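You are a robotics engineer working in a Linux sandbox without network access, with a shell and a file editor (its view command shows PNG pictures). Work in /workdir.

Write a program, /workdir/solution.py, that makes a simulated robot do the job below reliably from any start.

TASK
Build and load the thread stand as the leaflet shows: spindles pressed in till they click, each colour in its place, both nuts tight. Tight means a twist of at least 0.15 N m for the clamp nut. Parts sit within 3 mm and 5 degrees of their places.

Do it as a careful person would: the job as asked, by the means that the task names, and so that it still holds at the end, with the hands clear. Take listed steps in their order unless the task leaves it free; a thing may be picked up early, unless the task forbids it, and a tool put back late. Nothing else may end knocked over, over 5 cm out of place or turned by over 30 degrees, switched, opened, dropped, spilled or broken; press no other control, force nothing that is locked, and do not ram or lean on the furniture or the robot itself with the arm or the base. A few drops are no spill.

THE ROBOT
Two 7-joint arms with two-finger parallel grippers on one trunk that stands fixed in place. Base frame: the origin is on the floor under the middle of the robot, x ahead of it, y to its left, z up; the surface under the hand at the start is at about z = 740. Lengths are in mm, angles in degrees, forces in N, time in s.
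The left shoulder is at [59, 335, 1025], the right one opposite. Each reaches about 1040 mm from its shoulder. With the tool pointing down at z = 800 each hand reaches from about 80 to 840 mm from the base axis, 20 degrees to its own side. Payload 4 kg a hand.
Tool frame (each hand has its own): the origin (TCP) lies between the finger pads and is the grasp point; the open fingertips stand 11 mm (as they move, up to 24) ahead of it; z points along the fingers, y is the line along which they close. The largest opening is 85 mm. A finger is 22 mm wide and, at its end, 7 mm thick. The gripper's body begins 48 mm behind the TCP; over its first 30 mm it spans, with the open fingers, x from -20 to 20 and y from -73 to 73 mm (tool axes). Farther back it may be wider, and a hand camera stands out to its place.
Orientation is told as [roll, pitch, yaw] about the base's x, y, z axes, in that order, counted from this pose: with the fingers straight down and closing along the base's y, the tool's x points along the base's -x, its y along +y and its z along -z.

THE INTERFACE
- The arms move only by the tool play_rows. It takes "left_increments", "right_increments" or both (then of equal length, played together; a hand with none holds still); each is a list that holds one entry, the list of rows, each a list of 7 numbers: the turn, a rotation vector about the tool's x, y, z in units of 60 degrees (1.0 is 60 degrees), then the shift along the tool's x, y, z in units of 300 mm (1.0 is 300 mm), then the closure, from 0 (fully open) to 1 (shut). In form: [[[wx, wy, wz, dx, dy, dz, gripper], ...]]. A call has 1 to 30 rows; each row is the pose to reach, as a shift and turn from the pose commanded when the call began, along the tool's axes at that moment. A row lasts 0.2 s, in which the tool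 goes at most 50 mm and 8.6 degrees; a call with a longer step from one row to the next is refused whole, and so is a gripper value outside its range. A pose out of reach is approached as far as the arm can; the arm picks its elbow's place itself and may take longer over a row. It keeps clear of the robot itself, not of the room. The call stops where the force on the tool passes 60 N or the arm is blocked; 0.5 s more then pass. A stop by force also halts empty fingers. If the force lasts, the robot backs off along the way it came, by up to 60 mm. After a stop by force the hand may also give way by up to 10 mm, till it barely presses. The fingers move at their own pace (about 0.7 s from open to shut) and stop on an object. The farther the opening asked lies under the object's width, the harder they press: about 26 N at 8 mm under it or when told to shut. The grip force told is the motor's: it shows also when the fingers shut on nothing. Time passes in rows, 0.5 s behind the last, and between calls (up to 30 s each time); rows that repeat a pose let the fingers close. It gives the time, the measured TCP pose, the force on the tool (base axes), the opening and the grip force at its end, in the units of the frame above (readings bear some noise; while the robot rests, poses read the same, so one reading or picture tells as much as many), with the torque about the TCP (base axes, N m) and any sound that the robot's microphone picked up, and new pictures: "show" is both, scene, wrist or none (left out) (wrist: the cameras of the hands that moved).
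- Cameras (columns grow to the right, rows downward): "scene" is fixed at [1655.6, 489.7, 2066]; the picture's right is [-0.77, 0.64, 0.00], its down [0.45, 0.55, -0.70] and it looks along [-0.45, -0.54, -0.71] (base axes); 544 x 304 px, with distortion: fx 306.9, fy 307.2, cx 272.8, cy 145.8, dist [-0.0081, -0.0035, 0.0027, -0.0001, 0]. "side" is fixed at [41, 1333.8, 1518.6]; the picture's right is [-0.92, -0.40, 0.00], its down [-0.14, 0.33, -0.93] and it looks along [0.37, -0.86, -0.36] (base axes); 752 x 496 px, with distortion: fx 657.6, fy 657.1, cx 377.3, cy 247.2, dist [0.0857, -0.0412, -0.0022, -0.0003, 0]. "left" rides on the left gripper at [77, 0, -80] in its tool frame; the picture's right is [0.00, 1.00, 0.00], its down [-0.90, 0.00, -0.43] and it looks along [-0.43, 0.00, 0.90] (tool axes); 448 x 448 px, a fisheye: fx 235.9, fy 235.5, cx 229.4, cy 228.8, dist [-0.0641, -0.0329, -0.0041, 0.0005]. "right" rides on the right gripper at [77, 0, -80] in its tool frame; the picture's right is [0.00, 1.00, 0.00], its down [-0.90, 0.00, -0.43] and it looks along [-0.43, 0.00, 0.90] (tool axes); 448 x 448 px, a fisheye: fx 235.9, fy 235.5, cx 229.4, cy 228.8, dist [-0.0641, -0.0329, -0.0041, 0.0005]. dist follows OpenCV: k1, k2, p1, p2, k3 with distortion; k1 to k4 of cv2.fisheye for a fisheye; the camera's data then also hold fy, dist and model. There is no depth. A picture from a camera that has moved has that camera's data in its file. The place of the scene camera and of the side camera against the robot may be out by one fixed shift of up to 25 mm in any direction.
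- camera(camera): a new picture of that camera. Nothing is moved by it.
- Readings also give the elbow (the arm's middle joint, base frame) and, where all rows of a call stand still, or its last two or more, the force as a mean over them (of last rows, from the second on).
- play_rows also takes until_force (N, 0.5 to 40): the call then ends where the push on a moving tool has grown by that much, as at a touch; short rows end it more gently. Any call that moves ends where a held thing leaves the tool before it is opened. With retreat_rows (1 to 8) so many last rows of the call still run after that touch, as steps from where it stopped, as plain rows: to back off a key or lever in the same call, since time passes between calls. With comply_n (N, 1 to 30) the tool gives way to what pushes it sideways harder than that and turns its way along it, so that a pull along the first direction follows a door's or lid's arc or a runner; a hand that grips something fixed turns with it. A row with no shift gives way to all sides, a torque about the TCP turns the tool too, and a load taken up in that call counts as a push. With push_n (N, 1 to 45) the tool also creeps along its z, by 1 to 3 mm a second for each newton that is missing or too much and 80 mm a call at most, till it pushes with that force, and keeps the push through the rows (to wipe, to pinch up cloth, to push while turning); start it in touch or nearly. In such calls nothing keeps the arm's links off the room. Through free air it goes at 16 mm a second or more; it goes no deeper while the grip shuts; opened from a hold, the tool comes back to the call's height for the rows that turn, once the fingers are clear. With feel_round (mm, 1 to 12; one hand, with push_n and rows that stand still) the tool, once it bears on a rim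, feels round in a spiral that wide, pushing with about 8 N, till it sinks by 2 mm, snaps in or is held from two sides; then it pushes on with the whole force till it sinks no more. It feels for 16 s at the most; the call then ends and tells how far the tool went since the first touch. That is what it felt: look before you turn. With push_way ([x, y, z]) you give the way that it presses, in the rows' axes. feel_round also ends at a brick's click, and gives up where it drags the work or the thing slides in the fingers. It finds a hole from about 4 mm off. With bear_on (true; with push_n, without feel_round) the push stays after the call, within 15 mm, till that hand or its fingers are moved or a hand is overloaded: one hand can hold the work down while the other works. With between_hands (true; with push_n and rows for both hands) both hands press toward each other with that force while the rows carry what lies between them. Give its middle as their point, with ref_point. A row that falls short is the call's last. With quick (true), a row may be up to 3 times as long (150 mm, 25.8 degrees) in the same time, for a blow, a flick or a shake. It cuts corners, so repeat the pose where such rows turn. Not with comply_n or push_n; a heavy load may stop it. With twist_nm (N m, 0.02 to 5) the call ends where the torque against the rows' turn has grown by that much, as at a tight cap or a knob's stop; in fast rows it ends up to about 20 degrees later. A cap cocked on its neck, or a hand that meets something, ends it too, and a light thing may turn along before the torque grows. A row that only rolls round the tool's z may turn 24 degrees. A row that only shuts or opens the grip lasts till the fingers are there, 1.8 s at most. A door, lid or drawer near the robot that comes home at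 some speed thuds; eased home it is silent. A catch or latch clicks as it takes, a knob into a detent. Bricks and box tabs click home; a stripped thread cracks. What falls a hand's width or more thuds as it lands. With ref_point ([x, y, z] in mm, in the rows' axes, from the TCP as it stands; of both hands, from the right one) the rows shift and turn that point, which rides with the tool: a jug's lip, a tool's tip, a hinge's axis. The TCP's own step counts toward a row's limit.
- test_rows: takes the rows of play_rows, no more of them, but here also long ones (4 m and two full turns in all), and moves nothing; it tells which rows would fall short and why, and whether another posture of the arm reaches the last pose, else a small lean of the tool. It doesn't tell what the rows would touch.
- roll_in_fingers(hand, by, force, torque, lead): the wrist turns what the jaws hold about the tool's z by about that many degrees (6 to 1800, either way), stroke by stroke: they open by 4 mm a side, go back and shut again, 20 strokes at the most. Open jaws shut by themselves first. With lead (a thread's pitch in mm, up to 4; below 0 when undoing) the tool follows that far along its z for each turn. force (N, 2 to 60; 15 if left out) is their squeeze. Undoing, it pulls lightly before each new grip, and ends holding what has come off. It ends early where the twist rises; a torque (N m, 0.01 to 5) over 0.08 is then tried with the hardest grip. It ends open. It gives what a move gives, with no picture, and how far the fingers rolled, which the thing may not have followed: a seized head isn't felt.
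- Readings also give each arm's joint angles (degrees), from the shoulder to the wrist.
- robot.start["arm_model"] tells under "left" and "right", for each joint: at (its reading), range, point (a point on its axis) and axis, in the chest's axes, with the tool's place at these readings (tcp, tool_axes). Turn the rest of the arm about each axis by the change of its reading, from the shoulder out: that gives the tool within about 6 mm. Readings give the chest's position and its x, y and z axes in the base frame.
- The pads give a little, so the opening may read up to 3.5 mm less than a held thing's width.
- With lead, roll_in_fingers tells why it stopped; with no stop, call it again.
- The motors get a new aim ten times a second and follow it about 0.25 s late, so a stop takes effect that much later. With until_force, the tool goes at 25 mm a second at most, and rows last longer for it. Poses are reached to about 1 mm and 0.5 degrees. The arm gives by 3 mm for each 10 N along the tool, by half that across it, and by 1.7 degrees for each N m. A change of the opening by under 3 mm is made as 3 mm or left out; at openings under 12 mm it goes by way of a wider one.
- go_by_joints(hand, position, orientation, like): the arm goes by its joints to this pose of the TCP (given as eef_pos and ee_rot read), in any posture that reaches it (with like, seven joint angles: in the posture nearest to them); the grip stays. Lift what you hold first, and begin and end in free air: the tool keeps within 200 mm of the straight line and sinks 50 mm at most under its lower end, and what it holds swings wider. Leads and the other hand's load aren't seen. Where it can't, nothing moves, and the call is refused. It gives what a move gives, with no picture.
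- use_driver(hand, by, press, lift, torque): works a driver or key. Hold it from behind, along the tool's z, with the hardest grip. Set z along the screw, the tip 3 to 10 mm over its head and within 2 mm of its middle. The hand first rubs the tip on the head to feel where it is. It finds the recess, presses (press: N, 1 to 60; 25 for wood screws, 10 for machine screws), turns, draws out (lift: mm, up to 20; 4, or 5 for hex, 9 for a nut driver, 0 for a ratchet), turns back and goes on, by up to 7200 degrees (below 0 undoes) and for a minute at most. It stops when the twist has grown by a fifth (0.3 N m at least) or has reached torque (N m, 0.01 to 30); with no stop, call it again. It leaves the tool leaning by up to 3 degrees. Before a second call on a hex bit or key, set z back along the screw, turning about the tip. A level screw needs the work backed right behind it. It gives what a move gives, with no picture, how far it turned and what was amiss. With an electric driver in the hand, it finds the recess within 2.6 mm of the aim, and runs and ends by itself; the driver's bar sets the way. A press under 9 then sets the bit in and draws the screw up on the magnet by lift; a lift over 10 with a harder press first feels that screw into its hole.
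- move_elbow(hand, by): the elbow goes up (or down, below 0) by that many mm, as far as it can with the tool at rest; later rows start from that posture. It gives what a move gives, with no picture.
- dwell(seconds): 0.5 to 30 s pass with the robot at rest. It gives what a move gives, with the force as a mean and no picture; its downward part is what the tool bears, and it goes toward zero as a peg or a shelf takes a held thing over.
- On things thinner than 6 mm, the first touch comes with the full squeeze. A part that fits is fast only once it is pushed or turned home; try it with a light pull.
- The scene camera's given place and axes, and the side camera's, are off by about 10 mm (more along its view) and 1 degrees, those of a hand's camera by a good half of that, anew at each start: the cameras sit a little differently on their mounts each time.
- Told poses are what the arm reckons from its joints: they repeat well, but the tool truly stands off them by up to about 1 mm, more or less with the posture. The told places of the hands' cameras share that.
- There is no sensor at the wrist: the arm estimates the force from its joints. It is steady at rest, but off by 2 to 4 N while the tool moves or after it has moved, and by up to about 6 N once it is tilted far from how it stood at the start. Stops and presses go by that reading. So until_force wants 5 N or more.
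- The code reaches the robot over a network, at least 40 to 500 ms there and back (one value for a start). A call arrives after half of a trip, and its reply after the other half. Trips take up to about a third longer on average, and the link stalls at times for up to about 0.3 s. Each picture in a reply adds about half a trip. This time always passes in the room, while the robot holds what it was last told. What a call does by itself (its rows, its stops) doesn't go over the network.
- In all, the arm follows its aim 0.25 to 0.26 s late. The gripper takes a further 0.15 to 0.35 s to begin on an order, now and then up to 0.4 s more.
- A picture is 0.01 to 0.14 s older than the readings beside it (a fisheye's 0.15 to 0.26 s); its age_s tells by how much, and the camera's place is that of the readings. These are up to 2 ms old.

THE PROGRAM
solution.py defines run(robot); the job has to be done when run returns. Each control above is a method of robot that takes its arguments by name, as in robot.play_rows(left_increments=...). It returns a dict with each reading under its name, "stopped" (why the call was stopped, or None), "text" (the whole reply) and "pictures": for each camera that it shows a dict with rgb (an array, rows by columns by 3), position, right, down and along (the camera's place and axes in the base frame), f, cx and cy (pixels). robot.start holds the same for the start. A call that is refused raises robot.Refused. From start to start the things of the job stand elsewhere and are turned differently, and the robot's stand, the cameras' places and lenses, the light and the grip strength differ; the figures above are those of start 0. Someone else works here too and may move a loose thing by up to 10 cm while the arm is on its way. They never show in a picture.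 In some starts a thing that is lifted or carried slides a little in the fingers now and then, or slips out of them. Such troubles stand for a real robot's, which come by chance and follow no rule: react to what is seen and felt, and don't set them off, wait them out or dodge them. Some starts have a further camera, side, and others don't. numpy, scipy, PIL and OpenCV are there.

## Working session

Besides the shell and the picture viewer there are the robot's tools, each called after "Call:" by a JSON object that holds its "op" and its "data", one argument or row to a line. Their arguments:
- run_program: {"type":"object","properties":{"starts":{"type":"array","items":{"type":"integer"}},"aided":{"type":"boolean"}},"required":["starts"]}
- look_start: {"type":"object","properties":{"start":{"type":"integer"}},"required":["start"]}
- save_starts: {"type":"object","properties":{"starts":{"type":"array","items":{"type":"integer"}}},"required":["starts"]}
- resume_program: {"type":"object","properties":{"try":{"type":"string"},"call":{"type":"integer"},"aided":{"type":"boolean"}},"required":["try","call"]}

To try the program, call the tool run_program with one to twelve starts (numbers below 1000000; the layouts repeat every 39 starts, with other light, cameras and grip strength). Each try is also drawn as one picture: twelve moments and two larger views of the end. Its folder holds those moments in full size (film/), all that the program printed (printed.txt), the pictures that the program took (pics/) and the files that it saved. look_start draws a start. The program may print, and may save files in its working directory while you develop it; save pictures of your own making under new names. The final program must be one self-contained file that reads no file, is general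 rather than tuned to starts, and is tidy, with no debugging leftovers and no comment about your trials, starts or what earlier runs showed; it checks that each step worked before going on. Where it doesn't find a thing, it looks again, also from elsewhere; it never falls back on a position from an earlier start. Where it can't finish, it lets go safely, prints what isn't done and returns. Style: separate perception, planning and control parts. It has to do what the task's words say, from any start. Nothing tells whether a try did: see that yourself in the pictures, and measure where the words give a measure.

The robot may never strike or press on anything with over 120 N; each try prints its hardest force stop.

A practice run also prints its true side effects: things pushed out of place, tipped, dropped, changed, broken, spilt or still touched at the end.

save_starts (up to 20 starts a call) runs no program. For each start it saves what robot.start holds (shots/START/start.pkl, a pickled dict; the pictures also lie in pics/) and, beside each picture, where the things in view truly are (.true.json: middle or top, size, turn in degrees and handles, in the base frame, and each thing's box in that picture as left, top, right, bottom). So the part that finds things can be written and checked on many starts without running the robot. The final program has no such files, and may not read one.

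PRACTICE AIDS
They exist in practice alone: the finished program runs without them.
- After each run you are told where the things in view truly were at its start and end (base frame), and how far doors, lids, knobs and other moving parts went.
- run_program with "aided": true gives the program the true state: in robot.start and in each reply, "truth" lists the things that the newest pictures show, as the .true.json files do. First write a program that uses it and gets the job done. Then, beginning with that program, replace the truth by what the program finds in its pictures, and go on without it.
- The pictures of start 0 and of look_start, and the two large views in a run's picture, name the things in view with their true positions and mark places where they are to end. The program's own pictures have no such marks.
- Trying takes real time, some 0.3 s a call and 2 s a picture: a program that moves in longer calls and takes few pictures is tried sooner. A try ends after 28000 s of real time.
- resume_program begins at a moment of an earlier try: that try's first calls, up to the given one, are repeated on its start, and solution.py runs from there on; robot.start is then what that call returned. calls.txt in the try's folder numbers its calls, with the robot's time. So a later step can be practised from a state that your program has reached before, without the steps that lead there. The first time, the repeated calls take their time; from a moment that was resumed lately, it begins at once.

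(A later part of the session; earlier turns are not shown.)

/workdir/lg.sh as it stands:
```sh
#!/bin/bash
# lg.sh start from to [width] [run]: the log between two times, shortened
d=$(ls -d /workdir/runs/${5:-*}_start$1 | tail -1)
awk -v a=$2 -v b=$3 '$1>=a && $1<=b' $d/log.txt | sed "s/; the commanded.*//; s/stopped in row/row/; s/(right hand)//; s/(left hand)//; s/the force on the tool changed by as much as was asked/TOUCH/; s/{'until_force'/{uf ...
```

View /workdir/v/a.png

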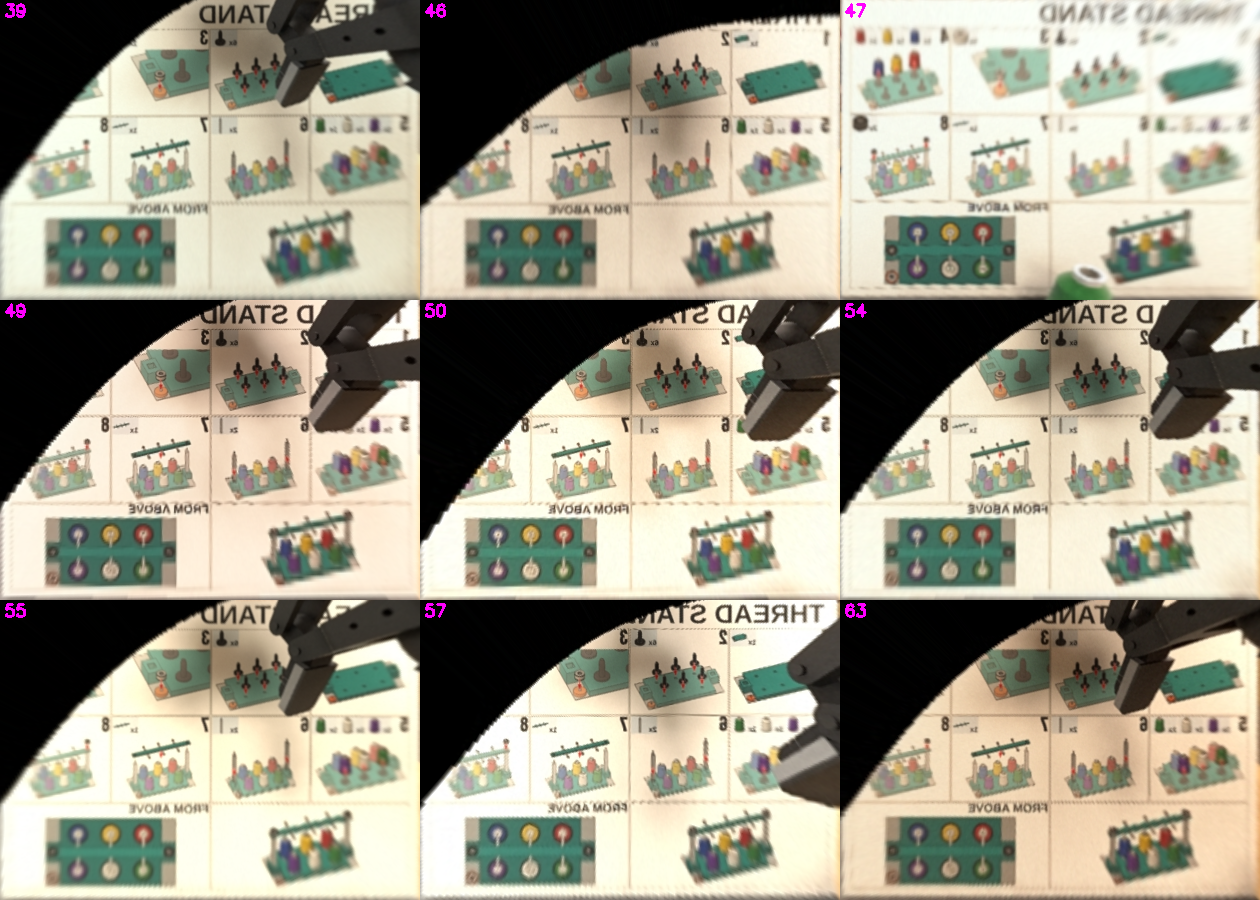

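View /workdir/v/leaf.png

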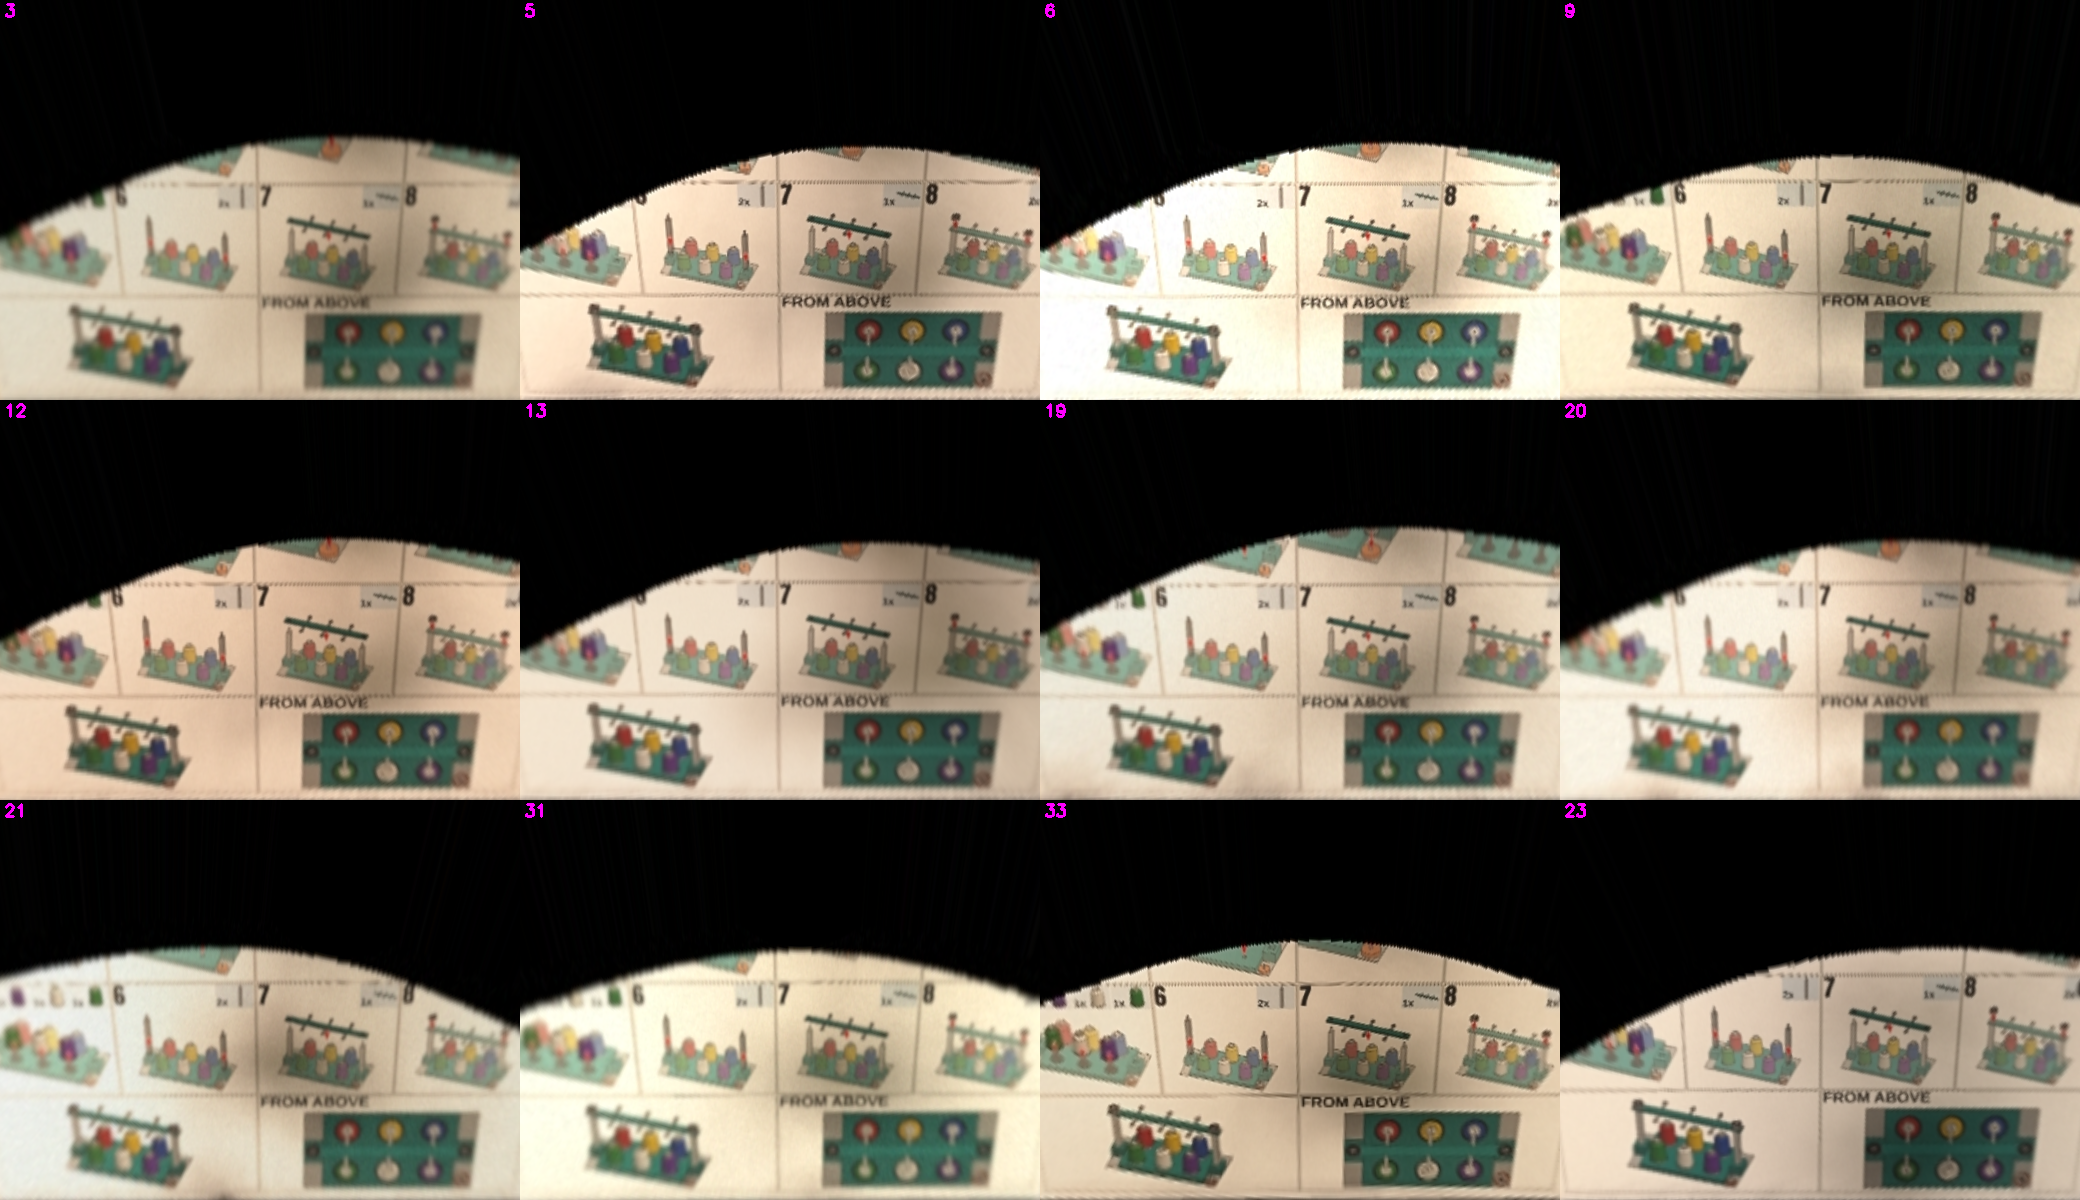

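Call:
{"op": "run_program", "data": {
  "starts": [67,69,71,74,77,42,70,51,76,111],
  "aided": true
}}

```text
start 67: the program ran to its end; ended at 1226 s after 408 calls; force stops 0; side effects: none; picture: runs/021_start67/film.png
truly, at the start (base frame, mm): red mini cone middle [456.0, 315.0, 786.0], turned -57.0 degrees; yellow mini cone middle [462.0, 244.0, 786.0], turned -88.0 degrees; blue mini cone middle [365.0, 312.0, 786.0], turned 136.0 degrees; green mini cone middle [362.0, 172.0, 786.0], turned 41.0 degrees; white mini cone middle [606.0, 335.0, 786.0], turned -74.0 degrees; purple mini cone middle [393.0, 393.0, 786.0], turned -4.0 degrees; square post middle [620.0, -245.0, 836.0], turned -90.0 degrees; square post middle [620.0, -325.0, 836.0], turned -90.0 degrees; thread guide bar middle [402.0, -15.0, 766.0], turned -90.0 degrees; spare bobbin middle [448.0, 385.0, 758.0], turned -44.0 degrees; cone spindle middle [340.0, -319.0, 758.0], turned 74.0 degrees; cone spindle middle [609.0, -361.0, 764.0], turned 94.0 degrees; cone spindle middle [703.0, -277.0, 764.0], turned 138.0 degrees; cone spindle middle [677.0, -199.0, 764.0], turned -30.0 degrees; cone spindle middle [516.0, -425.0, 764.0], turned -94.0 degrees; cone spindle middle [606.0, -420.0, 764.0], turned -96.0 degrees
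truly, at the end (base frame, mm): red mini cone middle [596.0, 57.0, 808.0], turned 50.0 degrees; yellow mini cone middle [595.0, -14.0, 808.0], turned -178.0 degrees; blue mini cone middle [594.0, -87.0, 808.0], turned -14.0 degrees; green mini cone middle [514.0, 58.0, 808.0], turned -59.0 degrees; white mini cone middle [514.0, -14.0, 808.0], turned 136.0 degrees; purple mini cone middle [515.0, -87.0, 808.0], turned -114.0 degrees; square post middle [555.0, 113.0, 840.0], turned -92.0 degrees; square post middle [555.0, -143.0, 840.0], turned -92.0 degrees; thread guide bar middle [556.0, -15.0, 910.0], turned -90.0 degrees; spare bobbin middle [497.0, -143.0, 770.0], turned -104.0 degrees; cone spindle middle [595.0, 57.0, 789.0], turned 79.0 degrees; cone spindle middle [515.0, -87.0, 789.0], turned 93.0 degrees; cone spindle middle [595.0, -15.0, 789.0], turned 79.0 degrees; cone spindle middle [515.0, -15.0, 789.0], turned 120.0 degrees; cone spindle middle [595.0, -87.0, 789.0], turned 38.0 degrees; cone spindle middle [515.0, 57.0, 789.0], turned 77.0 degrees

start 69: the program ran to its end; ended at 1316 s after 454 calls; force stops 0; side effects: none; picture: runs/021_start69/film.png
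truly, at the start (base frame, mm): red mini cone middle [683.0, 342.0, 786.0], turned -138.0 degrees; yellow mini cone middle [402.0, 351.0, 786.0], turned 46.0 degrees; blue mini cone middle [647.0, 214.0, 786.0], turned 174.0 degrees; green mini cone middle [409.0, 277.0, 786.0], turned 9.0 degrees; white mini cone middle [589.0, 435.0, 786.0], turned -179.0 degrees; purple mini cone middle [583.0, 262.0, 786.0], turned -102.0 degrees; square post middle [670.0, -195.0, 836.0], turned -90.0 degrees; square post middle [670.0, -275.0, 836.0], turned -90.0 degrees; thread guide bar middle [452.0, 35.0, 766.0], turned -90.0 degrees; spare bobbin middle [465.0, 438.0, 758.0], turned -41.0 degrees; cone spindle middle [723.0, -192.0, 764.0], turned -67.0 degrees; cone spindle middle [489.0, -339.0, 764.0], turned 131.0 degrees; cone spindle middle [397.0, -151.0, 758.0], turned 71.0 degrees; cone spindle middle [548.0, -380.0, 764.0], turned -18.0 degrees; cone spindle middle [613.0, -275.0, 772.0], turned -126.0 degrees; cone spindle middle [417.0, -266.0, 764.0], turned 136.0 degrees
truly, at the end (base frame, mm): red mini cone middle [645.0, 108.0, 808.0], turned 122.0 degrees; yellow mini cone middle [645.0, 35.0, 808.0], turned 126.0 degrees; blue mini cone middle [646.0, -37.0, 808.0], turned -176.0 degrees; green mini cone middle [565.0, 108.0, 808.0], turned 107.0 degrees; white mini cone middle [566.0, 36.0, 808.0], turned -133.0 degrees; purple mini cone middle [565.0, -36.0, 808.0], turned -152.0 degrees; square post middle [604.0, 163.0, 841.0], turned 180.0 degrees; square post middle [605.0, -92.0, 841.0], turned -90.0 degrees; thread guide bar middle [605.0, 36.0, 910.0], turned -90.0 degrees; spare bobbin middle [547.0, -92.0, 770.0], turned -54.0 degrees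; cone spindle middle [565.0, -37.0, 789.0], turned 58.0 degrees; cone spindle middle [565.0, 107.0, 789.0], turned 60.0 degrees; cone spindle middle [565.0, 35.0, 789.0], turned 39.0 degrees; cone spindle middle [645.0, 35.0, 789.0], turned 77.0 degrees; cone spindle middle [645.0, 107.0, 789.0], turned 78.0 degrees; cone spindle middle [645.0, -37.0, 789.0], turned 68.0 degrees

start 71: the program ran to its end; ended at 1420 s after 473 calls; force stops 0; side effects: none; picture: runs/021_start71/film.png
truly, at the start (base frame, mm): red mini cone middle [581.0, 468.0, 759.0], turned 5.0 degrees; yellow mini cone middle [707.0, 202.0, 786.0], turned -157.0 degrees; blue mini cone middle [522.0, 336.0, 786.0], turned -7.0 degrees; green mini cone middle [618.0, 261.0, 786.0], turned -96.0 degrees; white mini cone middle [449.0, 329.0, 786.0], turned -136.0 degrees; purple mini cone middle [652.0, 337.0, 786.0], turned 0.0 degrees; square post middle [720.0, -245.0, 836.0], turned -90.0 degrees; square post middle [720.0, -325.0, 836.0], turned -90.0 degrees; thread guide bar middle [502.0, -15.0, 766.0], turned -90.0 degrees; spare bobbin middle [511.0, 219.0, 758.0], turned 86.0 degrees; cone spindle middle [684.0, -191.0, 764.0], turned 152.0 degrees; cone spindle middle [774.0, -387.0, 764.0], turned 177.0 degrees; cone spindle middle [677.0, -396.0, 764.0], turned -83.0 degrees; cone spindle middle [619.0, -404.0, 764.0], turned 28.0 degrees; cone spindle middle [489.0, -400.0, 764.0], turned -101.0 degrees; cone spindle middle [511.0, -289.0, 764.0], turned -33.0 degrees
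truly, at the end (base frame, mm): red mini cone middle [696.0, 57.0, 808.0], turned -71.0 degrees; yellow mini cone middle [696.0, -16.0, 808.0], turned 113.0 degrees; blue mini cone middle [696.0, -87.0, 808.0], turned 25.0 degrees; green mini cone middle [616.0, 57.0, 808.0], turned -56.0 degrees; white mini cone middle [615.0, -16.0, 808.0], turned 54.0 degrees; purple mini cone middle [616.0, -88.0, 808.0], turned -100.0 degrees; square post middle [655.0, 113.0, 840.0], turned -91.0 degrees; square post middle [655.0, -143.0, 840.0], turned -91.0 degrees; thread guide bar middle [655.0, -15.0, 910.0], turned 90.0 degrees; spare bobbin middle [598.0, -143.0, 770.0], turned -131.0 degrees; cone spindle middle [615.0, -15.0, 789.0], turned 42.0 degrees; cone spindle middle [615.0, -87.0, 789.0], turned 40.0 degrees; cone spindle middle [695.0, -15.0, 789.0], turned 83.0 degrees; cone spindle middle [615.0, 57.0, 789.0], turned 81.0 degrees; cone spindle middle [695.0, -87.0, 789.0], turned 42.0 degrees; cone spindle middle [695.0, 57.0, 789.0], turned 66.0 degrees
545 Setback with the bobbin: the fingers did not get hold of it
682 Setback with the blue cone: the left hand did not get there: stopped in row 10 (left hand): the held thing left the tool; the commanded pose is now th
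716 Setback with the blue cone: the left hand did not get there: stopped in row 4 (left hand): the held thing left the tool; the commanded pose is now the

start 74: the program ran to its end; ended at 1555 s after 554 calls; force stops 0; side effects: none; picture: runs/021_start74/film.png
truly, at the start (base frame, mm): red mini cone middle [511.0, 310.0, 786.0], turned 146.0 degrees; yellow mini cone middle [640.0, 147.0, 786.0], turned 125.0 degrees; blue mini cone middle [568.0, 232.0, 786.0], turned -124.0 degrees; green mini cone middle [470.0, 85.0, 786.0], turned -90.0 degrees; white mini cone middle [395.0, 271.0, 786.0], turned 151.0 degrees; purple mini cone middle [377.0, 185.0, 786.0], turned -157.0 degrees; square post middle [620.0, -345.0, 836.0], turned -90.0 degrees; square post middle [620.0, -425.0, 836.0], turned -90.0 degrees; thread guide bar middle [402.0, -115.0, 766.0], turned -90.0 degrees; spare bobbin middle [547.0, 121.0, 758.0], turned -141.0 degrees; cone spindle middle [460.0, -528.0, 764.0], turned -77.0 degrees; cone spindle middle [689.0, -152.0, 764.0], turned 25.0 degrees; cone spindle middle [353.0, -317.0, 764.0], turned 25.0 degrees; cone spindle middle [405.0, -492.0, 764.0], turned 29.0 degrees; cone spindle middle [573.0, -458.0, 764.0], turned -33.0 degrees; cone spindle middle [702.0, -462.0, 764.0], turned -177.0 degrees
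truly, at the end (base frame, mm): red mini cone middle [596.0, -42.0, 808.0], turned -6.0 degrees; yellow mini cone middle [595.0, -114.0, 808.0], turned 45.0 degrees; blue mini cone middle [595.0, -186.0, 808.0], turned -34.0 degrees; green mini cone middle [515.0, -42.0, 808.0], turned -30.0 degrees; white mini cone middle [515.0, -114.0, 808.0], turned 32.0 degrees; purple mini cone middle [514.0, -187.0, 808.0], turned -82.0 degrees; square post middle [555.0, 13.0, 840.0], turned -91.0 degrees; square post middle [555.0, -243.0, 840.0], turned -92.0 degrees; thread guide bar middle [556.0, -115.0, 910.0], turned 90.0 degrees; spare bobbin middle [496.0, -243.0, 770.0], turned 161.0 degrees; cone spindle middle [595.0, -187.0, 789.0], turned -173.0 degrees; cone spindle middle [515.0, -115.0, 789.0], turned -170.0 degrees; cone spindle middle [595.0, -43.0, 789.0], turned 166.0 degrees; cone spindle middle [595.0, -115.0, 789.0], turned -172.0 degrees; cone spindle middle [515.0, -187.0, 789.0], turned 177.0 degrees; cone spindle middle [515.0, -43.0, 789.0], turned -173.0 degrees

start 77: the program ran to its end; ended at 1413 s after 423 calls; force stops 0; side effects: none; picture: runs/021_start77/film.png
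truly, at the start (base frame, mm): red mini cone middle [536.0, 470.0, 786.0], turned -153.0 degrees; yellow mini cone middle [570.0, 285.0, 786.0], turned -90.0 degrees; blue mini cone middle [537.0, 355.0, 786.0], turned 58.0 degrees; green mini cone middle [632.0, 343.0, 786.0], turned -176.0 degrees; white mini cone middle [636.0, 267.0, 786.0], turned -10.0 degrees; purple mini cone middle [393.0, 397.0, 786.0], turned 179.0 degrees; square post middle [620.0, -145.0, 836.0], turned -90.0 degrees; square post middle [620.0, -225.0, 836.0], turned -90.0 degrees; thread guide bar middle [402.0, 85.0, 766.0], turned -90.0 degrees; spare bobbin middle [426.0, 488.0, 758.0], turned 174.0 degrees; cone spindle middle [374.0, -104.0, 764.0], turned 128.0 degrees; cone spindle middle [386.0, -304.0, 764.0], turned -2.0 degrees; cone spindle middle [432.0, -229.0, 764.0], turned -5.0 degrees; cone spindle middle [453.0, -342.0, 759.0], turned 172.0 degrees; cone spindle middle [673.0, -300.0, 764.0], turned 28.0 degrees; cone spindle middle [583.0, -278.0, 764.0], turned 142.0 degrees
truly, at the end (base frame, mm): red mini cone middle [595.0, 158.0, 808.0], turned 59.0 degrees; yellow mini cone middle [595.0, 86.0, 808.0], turned 20.0 degrees; blue mini cone middle [595.0, 13.0, 808.0], turned 118.0 degrees; green mini cone middle [515.0, 157.0, 808.0], turned 144.0 degrees; white mini cone middle [515.0, 86.0, 808.0], turned 130.0 degrees; purple mini cone middle [515.0, 14.0, 808.0], turned 9.0 degrees; square post middle [555.0, 213.0, 840.0], turned 179.0 degrees; square post middle [555.0, -43.0, 840.0], turned -92.0 degrees; thread guide bar middle [556.0, 86.0, 910.0], turned 90.0 degrees; spare bobbin middle [498.0, -43.0, 770.0], turned -132.0 degrees; cone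 spindle middle [595.0, 13.0, 789.0], turned 70.0 degrees; cone spindle middle [595.0, 85.0, 789.0], turned 70.0 degrees; cone spindle middle [515.0, 13.0, 789.0], turned -35.0 degrees; cone spindle middle [595.0, 157.0, 789.0], turned 82.0 degrees; cone spindle middle [515.0, 157.0, 789.0], turned 178.0 degrees; cone spindle middle [515.0, 85.0, 789.0], turned 66.0 degrees
544 Setback with spindle 6: the left hand did not get there: out of reach
548 Setback with spindle 6: the left hand did not get there: out of reach
631 Setback with the red cone: it is not where it was seen

start 42: the program ran to its end; ended at 1372 s after 468 calls; force stops 0; side effects: none; picture: runs/021_start42/film.png
truly, at the start (base frame, mm): red mini cone middle [397.0, 197.0, 786.0], turned 28.0 degrees; yellow mini cone middle [573.0, 133.0, 786.0], turned -131.0 degrees; blue mini cone middle [310.0, 309.0, 786.0], turned -59.0 degrees; green mini cone middle [560.0, 219.0, 786.0], turned 89.0 degrees; white mini cone middle [468.0, 128.0, 786.0], turned 50.0 degrees; purple mini cone middle [551.0, 332.0, 786.0], turned 163.0 degrees; square post middle [570.0, -295.0, 836.0], turned -90.0 degrees; square post middle [570.0, -375.0, 836.0], turned -90.0 degrees; thread guide bar middle [352.0, -65.0, 766.0], turned -90.0 degrees; spare bobbin middle [480.0, 360.0, 758.0], turned 124.0 degrees; cone spindle middle [388.0, -275.0, 770.0], turned 146.0 degrees; cone spindle middle [467.0, -428.0, 771.0], turned 127.0 degrees; cone spindle middle [571.0, -438.0, 764.0], turned 161.0 degrees; cone spindle middle [640.0, -135.0, 764.0], turned 80.0 degrees; cone spindle middle [287.0, -387.0, 759.0], turned -146.0 degrees; cone spindle middle [398.0, -443.0, 764.0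], turned -95.0 degrees
truly, at the end (base frame, mm): red mini cone middle [545.0, 7.0, 808.0], turned 159.0 degrees; yellow mini cone middle [546.0, -64.0, 808.0], turned 128.0 degrees; blue mini cone middle [545.0, -136.0, 808.0], turned 22.0 degrees; green mini cone middle [465.0, 8.0, 808.0], turned -1.0 degrees; white mini cone middle [465.0, -65.0, 808.0], turned 70.0 degrees; purple mini cone middle [465.0, -136.0, 808.0], turned 51.0 degrees; square post middle [505.0, 63.0, 840.0], turned -91.0 degrees; square post middle [505.0, -193.0, 840.0], turned -91.0 degrees; thread guide bar middle [506.0, -64.0, 910.0], turned -90.0 degrees; spare bobbin middle [448.0, -192.0, 770.0], turned 18.0 degrees; cone spindle middle [545.0, 7.0, 789.0], turned 141.0 degrees; cone spindle middle [465.0, -65.0, 789.0], turned -37.0 degrees; cone spindle middle [465.0, 7.0, 789.0], turned -18.0 degrees; cone spindle middle [545.0, -65.0, 789.0], turned 9.0 degrees; cone spindle middle [465.0, -137.0, 789.0], turned -176.0 degrees; cone spindle middle [545.0, -137.0, 789.0], turned 15.0 degrees

start 70: the program ran to its end; ended at 1411 s after 443 calls; force stops 0; side effects: none; picture: runs/021_start70/film.png
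truly, at the start (base frame, mm): red mini cone middle [684.0, 121.0, 786.0], turned 170.0 degrees; yellow mini cone middle [480.0, 204.0, 786.0], turned -23.0 degrees; blue mini cone middle [484.0, 428.0, 759.0], turned 160.0 degrees; green mini cone middle [447.0, 271.0, 786.0], turned -179.0 degrees; white mini cone middle [588.0, 317.0, 786.0], turned -30.0 degrees; purple mini cone middle [557.0, 204.0, 786.0], turned -22.0 degrees; square post middle [670.0, -295.0, 836.0], turned -90.0 degrees; square post middle [670.0, -375.0, 836.0], turned -90.0 degrees; thread guide bar middle [452.0, -65.0, 766.0], turned -90.0 degrees; spare bobbin middle [649.0, 192.0, 758.0], turned -25.0 degrees; cone spindle middle [727.0, -274.0, 764.0], turned 35.0 degrees; cone spindle middle [732.0, -152.0, 764.0], turned 5.0 degrees; cone spindle middle [460.0, -309.0, 764.0], turned 53.0 degrees; cone spindle middle [480.0, -467.0, 764.0], turned -96.0 degrees; cone spindle middle [768.0, -344.0, 764.0], turned 125.0 degrees; cone spindle middle [708.0, -434.0, 764.0], turned -171.0 degrees
truly, at the end (base frame, mm): red mini cone middle [646.0, 7.0, 808.0], turned 10.0 degrees; yellow mini cone middle [646.0, -65.0, 808.0], turned 138.0 degrees; blue mini cone middle [644.0, -136.0, 808.0], turned 175.0 degrees; green mini cone middle [566.0, 7.0, 808.0], turned 140.0 degrees; white mini cone middle [566.0, -65.0, 808.0], turned -110.0 degrees; purple mini cone middle [566.0, -137.0, 808.0], turned 118.0 degrees; square post middle [604.0, 63.0, 841.0], turned -90.0 degrees; square post middle [604.0, -192.0, 841.0], turned -90.0 degrees; thread guide bar middle [605.0, -65.0, 910.0], turned -90.0 degrees; spare bobbin middle [548.0, -193.0, 770.0], turned 16.0 degrees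; cone spindle middle [565.0, -137.0, 789.0], turned 172.0 degrees; cone spindle middle [645.0, -65.0, 789.0], turned 62.0 degrees; cone spindle middle [645.0, 7.0, 789.0], turned 174.0 degrees; cone spindle middle [645.0, -137.0, 789.0], turned 163.0 degrees; cone spindle middle [565.0, 7.0, 789.0], turned -179.0 degrees; cone spindle middle [565.0, -65.0, 789.0], turned 76.0 degrees
666 Setback with the yellow cone: it is not where it was seen

start 51: the program ran to its end; ended at 1148 s after 631 calls; force stops 0; side effects: ts cone5 on the floor; picture: runs/021_start51/film.png
truly, at the start (base frame, mm): red mini cone middle [428.0, 270.0, 786.0], turned -17.0 degrees; yellow mini cone middle [639.0, -110.0, 786.0], turned -61.0 degrees; blue mini cone middle [549.0, 168.0, 786.0], turned -13.0 degrees; green mini cone middle [402.0, 195.0, 786.0], turned 47.0 degrees; white mini cone middle [322.0, 230.0, 786.0], turned 37.0 degrees; purple mini cone middle [355.0, 318.0, 786.0], turned 54.0 degrees; square post middle [570.0, -245.0, 836.0], turned -90.0 degrees; square post middle [570.0, -325.0, 836.0], turned -90.0 degrees; thread guide bar middle [352.0, -15.0, 766.0], turned -90.0 degrees; spare bobbin middle [397.0, 428.0, 750.0], turned -179.0 degrees; cone spindle middle [663.0, -329.0, 764.0], turned 106.0 degrees; cone spindle middle [351.0, -317.0, 764.0], turned -121.0 degrees; cone spindle middle [488.0, -378.0, 771.0], turned 176.0 degrees; cone spindle middle [279.0, -272.0, 759.0], turned -40.0 degrees; cone spindle middle [458.0, -431.0, 764.0], turned -103.0 degrees; cone spindle middle [595.0, -398.0, 764.0], turned 84.0 degrees
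truly, at the end (base frame, mm): red mini cone middle [546.0, 57.0, 808.0], turned -157.0 degrees; yellow mini cone middle [545.0, -16.0, 808.0], turned 49.0 degrees; blue mini cone middle [546.0, -86.0, 808.0], turned -132.0 degrees; green mini cone middle [466.0, 57.0, 808.0], turned -123.0 degrees; white mini cone middle [466.0, -15.0, 808.0], turned -84.0 degrees; purple mini cone middle [342.0, 92.0, 19.0], turned -97.0 degrees; square post middle [570.0, -245.0, 836.0], turned -90.0 degrees; square post middle [570.0, -325.0, 836.0], turned -90.0 degrees; thread guide bar middle [352.0, -15.0, 766.0], turned -90.0 degrees; spare bobbin middle [448.0, -143.0, 770.0], turned -87.0 degrees; cone spindle middle [465.0, 57.0, 789.0], turned 180.0 degrees; cone spindle middle [545.0, 57.0, 789.0], turned 133.0 degrees; cone spindle middle [465.0, -15.0, 789.0], turned 180.0 degrees; cone spindle middle [465.0, -87.0, 789.0], turned 178.0 degrees; cone spindle middle [545.0, -15.0, 789.0], turned 139.0 degrees; cone spindle middle [545.0, -87.0, 789.0], turned -179.0 degrees
797 Setback with the purple cone: the left hand did not get there: stopped in row 8 (left hand): the held thing left the tool; the commanded pose is now t
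799 Setback with the purple cone: the left hand did not get there: stopped in row 3 (left hand): the held thing left the tool; the commanded pose is now t
1136 Stopped: the purple cone is not to be found. Not done: the purple cone, the left post, the right post, the guide bar, the left nut, the right nut.

start 76: the program ran to its end; ended at 1282 s after 387 calls; force stops 0; side effects: none; picture: runs/021_start76/film.png
truly, at the start (base frame, mm): red mini cone middle [671.0, 332.0, 786.0], turned 169.0 degrees; yellow mini cone middle [544.0, 512.0, 786.0], turned -136.0 degrees; blue mini cone middle [451.0, 471.0, 786.0], turned 150.0 degrees; green mini cone middle [554.0, 283.0, 786.0], turned -157.0 degrees; white mini cone middle [663.0, 477.0, 786.0], turned 24.0 degrees; purple mini cone middle [412.0, 393.0, 786.0], turned -85.0 degrees; square post middle [670.0, -145.0, 836.0], turned -90.0 degrees; square post middle [670.0, -225.0, 836.0], turned -90.0 degrees; thread guide bar middle [452.0, 85.0, 766.0], turned -90.0 degrees; spare bobbin middle [491.0, 287.0, 758.0], turned 81.0 degrees; cone spindle middle [401.0, -256.0, 764.0], turned 9.0 degrees; cone spindle middle [712.0, -182.0, 764.0], turned 172.0 degrees; cone spindle middle [445.0, -192.0, 764.0], turned 51.0 degrees; cone spindle middle [763.0, -78.0, 764.0], turned 3.0 degrees; cone spindle middle [558.0, -311.0, 764.0], turned 156.0 degrees; cone spindle middle [640.0, -323.0, 764.0], turned -28.0 degrees
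truly, at the end (base frame, mm): red mini cone middle [645.0, 156.0, 808.0], turned -101.0 degrees; yellow mini cone middle [645.0, 84.0, 808.0], turned 134.0 degrees; blue mini cone middle [644.0, 12.0, 808.0], turned -130.0 degrees; green mini cone middle [565.0, 156.0, 808.0], turned -56.0 degrees; white mini cone middle [566.0, 85.0, 808.0], turned 65.0 degrees; purple mini cone middle [566.0, 13.0, 808.0], turned 155.0 degrees; square post middle [605.0, -43.0, 840.0], turned -1.0 degrees; square post middle [605.0, 213.0, 840.0], turned 179.0 degrees; thread guide bar middle [606.0, 85.0, 910.0], turned 90.0 degrees; spare bobbin middle [548.0, -43.0, 770.0], turned 162.0 degrees; cone spindle middle [645.0, 85.0, 789.0], turned 65.0 degrees; cone spindle middle [565.0, 13.0, 789.0], turned 9.0 degrees; cone spindle middle [645.0, 13.0, 789.0], turned 70.0 degrees; cone spindle middle [565.0, 85.0, 789.0], turned 80.0 degrees; cone spindle middle [565.0, 157.0, 789.0], turned 90.0 degrees; cone spindle middle [645.0, 157.0, 789.0], turned 100.0 degrees

start 111: the program ran to its end; ended at 2170 s after 894 calls; force stops 0; side effects: none; picture: runs/021_start111/film.png
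truly, at the start (base frame, mm): red mini cone middle [550.0, 384.0, 786.0], turned 83.0 degrees; yellow mini cone middle [490.0, 204.0, 786.0], turned -146.0 degrees; blue mini cone middle [678.0, 164.0, 786.0], turned -92.0 degrees; green mini cone middle [650.0, 284.0, 786.0], turned -29.0 degrees; white mini cone middle [647.0, 472.0, 759.0], turned 178.0 degrees; purple mini cone middle [456.0, 284.0, 786.0], turned 1.0 degrees; square post middle [670.0, -245.0, 836.0], turned -90.0 degrees; square post middle [670.0, -325.0, 836.0], turned -90.0 degrees; thread guide bar middle [452.0, -15.0, 766.0], turned -90.0 degrees; spare bobbin middle [510.0, 280.0, 758.0], turned 67.0 degrees; cone spindle middle [712.0, -191.0, 764.0], turned -169.0 degrees; cone spindle middle [447.0, -403.0, 764.0], turned -62.0 degrees; cone spindle middle [485.0, -239.0, 770.0], turned 96.0 degrees; cone spindle middle [631.0, -241.0, 764.0], turned 175.0 degrees; cone spindle middle [734.0, -258.0, 764.0], turned 21.0 degrees; cone spindle middle [737.0, -347.0, 764.0], turned 16.0 degrees
truly, at the end (base frame, mm): red mini cone middle [645.0, 57.0, 808.0], turned 44.0 degrees; yellow mini cone middle [646.0, -14.0, 808.0], turned -35.0 degrees; blue mini cone middle [646.0, -87.0, 808.0], turned 148.0 degrees; green mini cone middle [565.0, 57.0, 808.0], turned -59.0 degrees; white mini cone middle [566.0, -15.0, 808.0], turned 171.0 degrees; purple mini cone middle [565.0, -88.0, 808.0], turned -169.0 degrees; square post middle [605.0, 113.0, 840.0], turned -91.0 degrees; square post middle [605.0, -142.0, 841.0], turned -90.0 degrees; thread guide bar middle [606.0, -15.0, 910.0], turned -90.0 degrees; spare bobbin middle [548.0, -143.0, 770.0], turned 138.0 degrees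; cone spindle middle [645.0, -15.0, 789.0], turned 99.0 degrees; cone spindle middle [645.0, -87.0, 789.0], turned 63.0 degrees; cone spindle middle [645.0, 57.0, 789.0], turned 88.0 degrees; cone spindle middle [565.0, -87.0, 789.0], turned 76.0 degrees; cone spindle middle [565.0, -15.0, 789.0], turned 73.0 degrees; cone spindle middle [565.0, 57.0, 789.0], turned 82.0 degrees
740 Setback with spindle 6: it is not where it was seen
785 Setback with spindle 6: it is not where it was seen
1051 Setback with spindle 6: it lies otherwise than it seemed
1411 Setback with the right post: it lies otherwise than it seemed
1720 Setback with the right nut: it is not where it was seen
```

```bash
cd /workdir; ./lg.sh 51 775 812 190 | head -24; echo; ./lg.sh 77 530 560 260 | head -14
```

```text
 775.2 l 22 {uf: 10} [463.8,-15.7,821] [0,-20,50] F [1,1,1] gap 39.7 E[256,98,1316] ["row 22 : TOUCH
 775.2 height -0.1
 775.2 height -0.1
 776.4 l 1 [463.9,-15.6,821] [0,-20,50] F [1,1,0] gap 52.4 
 777.9 l 4 [455.8,-24.4,889.2] [0,-20,50] F [-2,4,2] gap 52.4 
 779.2 l 1 [456.7,-24.6,888.8] [0,-20,50] F [-1,4,2] gap 85.3 
 779.2 in place True view 101 true-seen [1.2,-0.5,-0] tilt 0/0
 779.2 PLAN the purple cone: purple cone left direct cost 0.7 from [355,318,786] tilt 0 tool 10 10 hold [-0.5,0,45.2] w 38.5 52.5 52.5 0.5s
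 785.7 l 25 [361.5,317.5,866.8] [0,-10,180] F [-1,2,-1] gap 85.3 E[215,278,1413] 
 785.7 recheck True purple cone view 102 0.83 moved [-0.2,0.3,-0] true-seen [0.5,-0.1,-0.3] tilt 0/0
 787.5 l 1 [361.5,317.4,866.7] [0,-10,180] F [-1,2,-1] gap 52.4 
 788.5 l 2 [361,318.7,831.8] [-0,-10,180] F [-0,1,2] gap 52.4 
 790.8 l 9 {uf: 10} [355.7,318.4,797.3] [-0,-10,180] F [2,1,1] gap 52.4 
 792.7 l 1 [355.9,318.3,797.4] [-0,-10,180] F [2,1,1] gap 40 
 795.5 l 30 [384.5,221.4,841.1] [1,-8,146] F [1,2,7] gap 7.6 E[236,239,1396] [row 8 : the held thing left the tool
 796.6 l 3 [384.3,221.3,841.2] [1,-8,146] F [1,2,7] gap 7.3 
 796.6 !! Setback with the purple cone: the left hand did not get there: row 8 : the held thing left the tool
 796.6 PLAN DROP OFF purple cone left detour to [369,244,753] tilt 0 cost 0.9 from [354,318,786] tilt 0 tool 10 10 hold [-1.4,0,45.1] w 38.5 52.5 52.5 0.4s
 798.1 l 10 [380.1,225.6,861.1] [2,-9,154] F [-1,2,-0] gap 0 E[223,247,1404] [row 3 : the held thing left the tool
 799.2 l 3 [380.1,225.6,861] [2,-9,154] F [-1,2,-0] gap 0 [heard: thud]
 799.2 !! Setback with the purple cone: the left hand did not get there: row 3 : the held thing left the tool
 800.6 l 1 [380.1,225.6,861] [2,-9,154] F [-1,2,-0] gap 53.2 
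 802.1 l 4 [385.8,224.6,931.1] [2,-9,154] F [-2,2,1] gap 53.2 
 803.4 l 1 [385.7,224.6,930.8] [2,-9,154] F [-2,3,0] gap 85.3 

 532 l 10 {uf: 10} [387.8,-226.3,778.5] [0,62,141] F [-1,2,7] gap 33.6 E[260,16,1222] 
 533.1 l 1 [388,-226.6,778.8] [0,61,141] F [-1,0,2] gap 33.6 
 534.8 l 1 [387.9,-226.5,778.8] [0,61,141] F [-1,0,1] gap 48.4 
 536.7 l 4 [363.8,-207.2,830.8] [0,61,141] F [-1,0,-0] gap 48.4 
 538.4 l 1 [363.9,-207.3,830.9] [0,61,140] F [-1,0,1] gap 85.2 
 538.4 recheck True spindle view 59 0.99 moved [1.2,1.7,-0.1] true-seen [0.6,-0.7,-0.1] tilt 39/39
 538.4 PLAN spindle 6: spindle left direct cost 1.1 from [407,-240,777] tilt 39 tool 1 40 hold [8.3,0,36.1] w 12.9 26.9 26.9 0.5s
 542.2 l 21 [379.3,-219.1,876] [-38,50,137] F [-1,2,1] gap 85.2 E[171,-9,1248] [left hand out of reach, approached as far as the arm can: row 7 (row 7: the arm would meet the other arm; short by 2 mm and 3 degrees)]
 543.7 > move l 0 {by: 400} [379.4,-219.2,876.4] [-38,51,137] F [-1,1,1] gap 85.2 E[150,-11,1254] [left hand out of reach, approached as far as the arm can: row 1]
 543.7 !! Setback with spindle 6: the left hand did not get there: out of reach
 543.7 PLAN spindle 6: spindle left direct cost 1.2 from [407,-240,777] tilt 39 tool 1 40 hold [-8.3,0,36.1] w 12.9 26.9 26.9 0.5s
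 546.2 l 30 [382.7,-221,884.6] [-48,33,125] F [0,0,-0] gap 85.2 E[164,-10,1250] [left hand out of reach, approached as far as the arm can: row 4 (row 4: the arm would meet the other arm; short by 2 mm and 6 degrees)]
 547.5 > move l 0 {by: 400} [382.7,-221,884.7] [-48,33,125] F [0,0,-0] gap 85.2 E[164,-10,1250] [left hand out of reach, approached as far as the arm can: row 1]
 547.5 !! Setback with spindle 6: the left hand did not get there: out of reach
```

```bash
cd /workdir && grep -v '    >' runs/021_start111/log.txt | awk '$1<1120' | grep -v "height\|hold view\|cone \[" | sed "s/ real [0-9]*//; s/\.0\b//g; s/'//g; s/  */ /g" | cut -c1-150 | head -90
```

```text
 6.3 base [599.7,-15,769.7]
 48.8 calibrate left ([605.5,-14.7,769.8], 0.16, [1.7,1.8,16.2,0,0.2,0.4])
 67.5 calibrate right ([606.2,-14.2,770.5], 0.01, [2.6,4.3,-4.1,-0.1,0.4,0.2])
 67.5 search 9 [606,-14,770] [290,590] views 1 20 37s
 67.5 found spindle [447,-403,764] 0.95 tilt 106 true-seen [-0.2,-0.4,-0.2] tilt 106/106
 67.5 found spindle [734,-259,764] 0.94 tilt 106 true-seen [-0.3,0.6,-0.2] tilt 106/106
 67.5 found spindle [738,-347,764] 0.93 tilt 106 true-seen [-0.8,0.1,-0.2] tilt 106/106
 67.5 found spindle [713,-190,764] 0.93 tilt 106 true-seen [-0.9,-0.6,-0.2] tilt 106/106
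 67.5 found spindle [486,-239,770] 0.92 tilt 84 true-seen [-0.8,-0.1,-0.5] tilt 84/84
 67.5 found spindle [633,-240,764] 0.71 tilt 106 true-seen [-1.8,-0.5,-0.2] tilt 106/106
 67.5 found nut [698,-402,758] 1.00 tilt 0 no truth
 67.5 found nut [378,-199,756] 0.52 tilt 44 no truth
 67.5 found bobbin [511,280,758] 0.82 tilt 0 true-seen [-0.7,0.4,-0.1] tilt 0/0
 104.2 search [red cone] [551,384,786] [71,71] views 21 3 1s
 115.2 search [blue cone] [678,165,786] [71,71] views 24 3 1s
 125.4 search [green cone] [650,284,786] [71,71] views 27 3 1s
 142.5 search [purple cone] [457,284,786] [71,71] views 30 3 1s
 158.4 search [spindle] [486,-239,770] [63,63] views 33 3 0s
 158.4 found spindle [486,-239,770] 0.94 tilt 84 true-seen [-0.6,-0.2,0.3] tilt 84/84
 172.1 search [spindle] [633,-240,764] [63,63] views 36 3 1s
 172.1 found spindle [633,-240,764] 0.72 tilt 106 true-seen [-1.6,-1.2,-0.2] tilt 106/106
 193.6 search [nut] [378,-199,756] [44,44] views 39 3 1s
 193.6 found nut [375,-199,753] 0.61 tilt 90 no truth
 193.6 search [nut] [606,-14,770] [290,590] views 1 20 3s
 235.5 search [nut] [606,-14,770] [290,590] views 1 34 6s
 235.5 found nut [375,-199,753] 0.70 tilt 90 no truth
 262.1 search [nut] [375,-199,753] [44,44] views 56 3 2s
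 262.1 found nut [375,-199,753] 0.60 tilt 90 no truth
 262.1 search [nut] [606,-14,770] [290,590] views 1 34 5s
 262.1 found nut [551,-377,774] 0.46 tilt 62 no truth
 279.7 search [nut] [551,-377,774] [44,44] views 59 3 0s
 279.7 search [nut] [606,-14,770] [290,590] views 1 34 4s
 279.7 found nut [675,-349,765] 0.45 tilt 86 no truth
 294.5 search [nut] [675,-349,765] [44,44] views 62 3 0s
 294.5 found nut [698,-314,765] 0.62 tilt 90 no truth
 380.1 search [nut] [606,-14,770] [290,590] views 1 66 9s
 380.1 found nut [375,-199,753] 0.67 tilt 90 no truth
 411.5 search [nut] [375,-199,753] [44,44] views 97 3 1s
 411.5 found nut [375,-199,753] 0.59 tilt 90 no truth
 411.5 search [nut] [606,-14,770] [290,590] views 1 66 7s
 411.5 PLAN spindle 1: spindle right direct cost 4.1 from [486,-239,770] tilt 84 tool 26 60 hold [14.3,0,29.8] w 12.9 26.9 26.9 1.3s
 423 recheck True spindle view 100 0.95 moved [0.1,-0.3,0.3] true-seen [-0.7,0.1,0] tilt 84/84
 465.3 PLAN spindle 2: spindle left direct cost 6.5 from [713,-190,764] tilt 106 tool 56 50 hold [-17.7,0,32.4] w 12.9 26.9 26.9 0.9s
 477.9 recheck True spindle view 103 0.96 moved [-0.4,0.7,-0] true-seen [-0.5,-1.3,-0.2] tilt 106/106
 502.4 PLAN spindle 3: spindle right detour to [463,-203,764] tilt 39 cost 8.4 from [447,-403,764] tilt 106 tool 19 51 hold [20.5,0,18.5] w 12.9 26.9 
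 518.2 recheck True spindle view 106 0.97 moved [-0.3,-0.3,-0.1] true-seen [0.1,-0.1,-0.2] tilt 106/106
 542.3 recheck True spindle view 108 0.95 moved [-1.3,0.2,0.1] true-seen [-0.5,-0.8,-0.3] tilt 39/39
 542.3 PLAN spindle 3: spindle right direct cost 0.9 from [459,-191,777] tilt 39 tool 9 30 hold [-5.7,0,37.3] w 12.9 26.9 26.9 0.8s
 551 recheck True spindle view 109 0.95 moved [0.4,-0.6,0] true-seen [-0.9,-0.2,-0.3] tilt 39/39
 582.3 PLAN spindle 4: spindle right detour to [463,-223,764] tilt 39 cost 7.9 from [738,-347,764] tilt 106 tool 6 61 hold [19.3,0,24.2] w 12.9 26.9 2
 597.3 recheck True spindle view 112 0.95 moved [-0.1,-0,0] true-seen [-0.7,0.1,-0.2] tilt 106/106
 623.4 recheck True spindle view 114 0.98 moved [1.7,0.8,0.1] true-seen [-1,-0.2,-0.3] tilt 39/39
 623.4 PLAN spindle 4: spindle right direct cost 0.9 from [459,-212,777] tilt 39 tool 9 30 hold [5.7,0,37.3] w 12.9 26.9 26.9 0.8s
 628.3 recheck True spindle view 115 0.97 moved [0.2,0.3,-0] true-seen [-1.1,-0.5,-0.3] tilt 39/39
 653.6 PLAN spindle 5: spindle right detour to [472,-311,764] tilt 39 cost 15.3 from [734,-259,764] tilt 106 tool 4 71 hold [16.6,0,18.7] w 12.9 18.9 
 662.6 recheck True spindle view 118 0.95 moved [0.6,0.7,-0.1] true-seen [-0.9,-0.2,-0.2] tilt 106/106
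 687.8 recheck True spindle view 120 0.96 moved [1,1,0.1] true-seen [-1,-0.5,-0.3] tilt 39/39
 687.8 PLAN spindle 5: spindle right direct cost 0.9 from [471,-299,777] tilt 39 tool 9 30 hold [-5.7,0,37.3] w 12.9 26.9 26.9 0.6s
 697.2 recheck True spindle view 121 0.98 moved [0.3,-0.5,0] true-seen [-1.3,0.1,-0.3] tilt 39/39
 726.8 PLAN spindle 6: spindle left detour to [461,-239,770] tilt 106 cost 21.8 from [633,-240,764] tilt 106 tool 52 25 hold [-16.2,-28.5,2] w 4 18 18
 740.3 recheck False spindle view 124 0.72 moved [0,0,0] true-seen [-0.6,-1.2,-0.2] tilt 106/106
 740.3 !! Setback with spindle 6: it is not where it was seen
 757.1 recheck True post view 127 0.84 moved [0.1,0.8,-0] true-seen [-1.3,-1.4,-0.6] tilt 0/0
 757.1 recheck True post view 127 0.92 moved [0.2,0.5,-0] true-seen [-1.5,-1.2,-0.6] tilt 0/0
 757.1 recheck True nut view 127 0.63 moved [0.1,-3.9,-0] no truth
 757.1 search [spindle] [633,-240,752] [190,190] views 125 3 1s
 757.1 found spindle [633,-240,764] 0.61 tilt 106 true-seen [-0.6,-0.9,-0.2] tilt 106/106
 770 search [spindle] [633,-240,764] [63,63] views 128 3 1s
 770 found spindle [633,-240,764] 0.63 tilt 106 true-seen [-1.1,-0.7,-0.2] tilt 106/106
 770 PLAN spindle 6: spindle left detour to [466,-206,770] tilt 106 cost 22.7 from [633,-240,764] tilt 106 tool 34 61 hold [-11.2,-32.5,2] w 4 18 18 3
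 784.8 recheck False spindle view 131 0.63 moved [0,0,0] true-seen [-1.1,-0.7,-0.2] tilt 106/106
 784.8 !! Setback with spindle 6: it is not where it was seen
 801.3 recheck True post view 134 0.81 moved [0.2,-1,12.6] true-seen [-1.4,-0.4,-13.2] tilt 0/0
 801.3 recheck True post view 134 0.91 moved [0,-0.2,-0] true-seen [-1.5,-1,-0.6] tilt 0/0
 801.3 recheck True nut view 134 0.69 moved [0,0.5,-0] no truth
 801.3 search [spindle] [633,-240,752] [190,190] views 132 3 2s
 801.3 found spindle [632,-240,764] 0.51 tilt 106 true-seen [-0.4,-0.8,-0.2] tilt 106/106
 815.4 search [spindle] [632,-240,764] [63,63] views 135 3 1s
 815.4 found spindle [633,-240,764] 0.57 tilt 106 true-seen [-0.8,-0.5,-0.2] tilt 106/106
 815.4 search [spindle] [633,-240,752] [190,190] views 132 3 2s
 851.1 search [spindle] [606,-14,770] [290,590] views 138 12 4s
 851.1 found spindle [633,-240,764] 0.44 tilt 106 true-seen [-0.6,-0.8,-0.2] tilt 106/106
 872.4 search [spindle] [633,-240,764] [63,63] views 150 3 1s
 872.4 found spindle [633,-240,764] 0.57 tilt 106 true-seen [-0.6,-0.7,-0.2] tilt 106/106
 872.4 search [spindle] [606,-14,770] [290,590] views 138 12 3s
 913.1 search [spindle] [606,-14,770] [290,590] views 138 26 5s
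 913.1 found spindle [633,-240,764] 0.44 tilt 106 true-seen [-0.6,-0.8,-0.2] tilt 106/106
 936.9 search [spindle] [633,-240,764] [63,63] views 167 3 2s
 936.9 found spindle [633,-240,764] 0.60 tilt 106 true-seen [-0.5,-0.8,-0.2] tilt 106/106
 936.9 search [spindle] [606,-14,770] [290,590] views 138 26 4s
```

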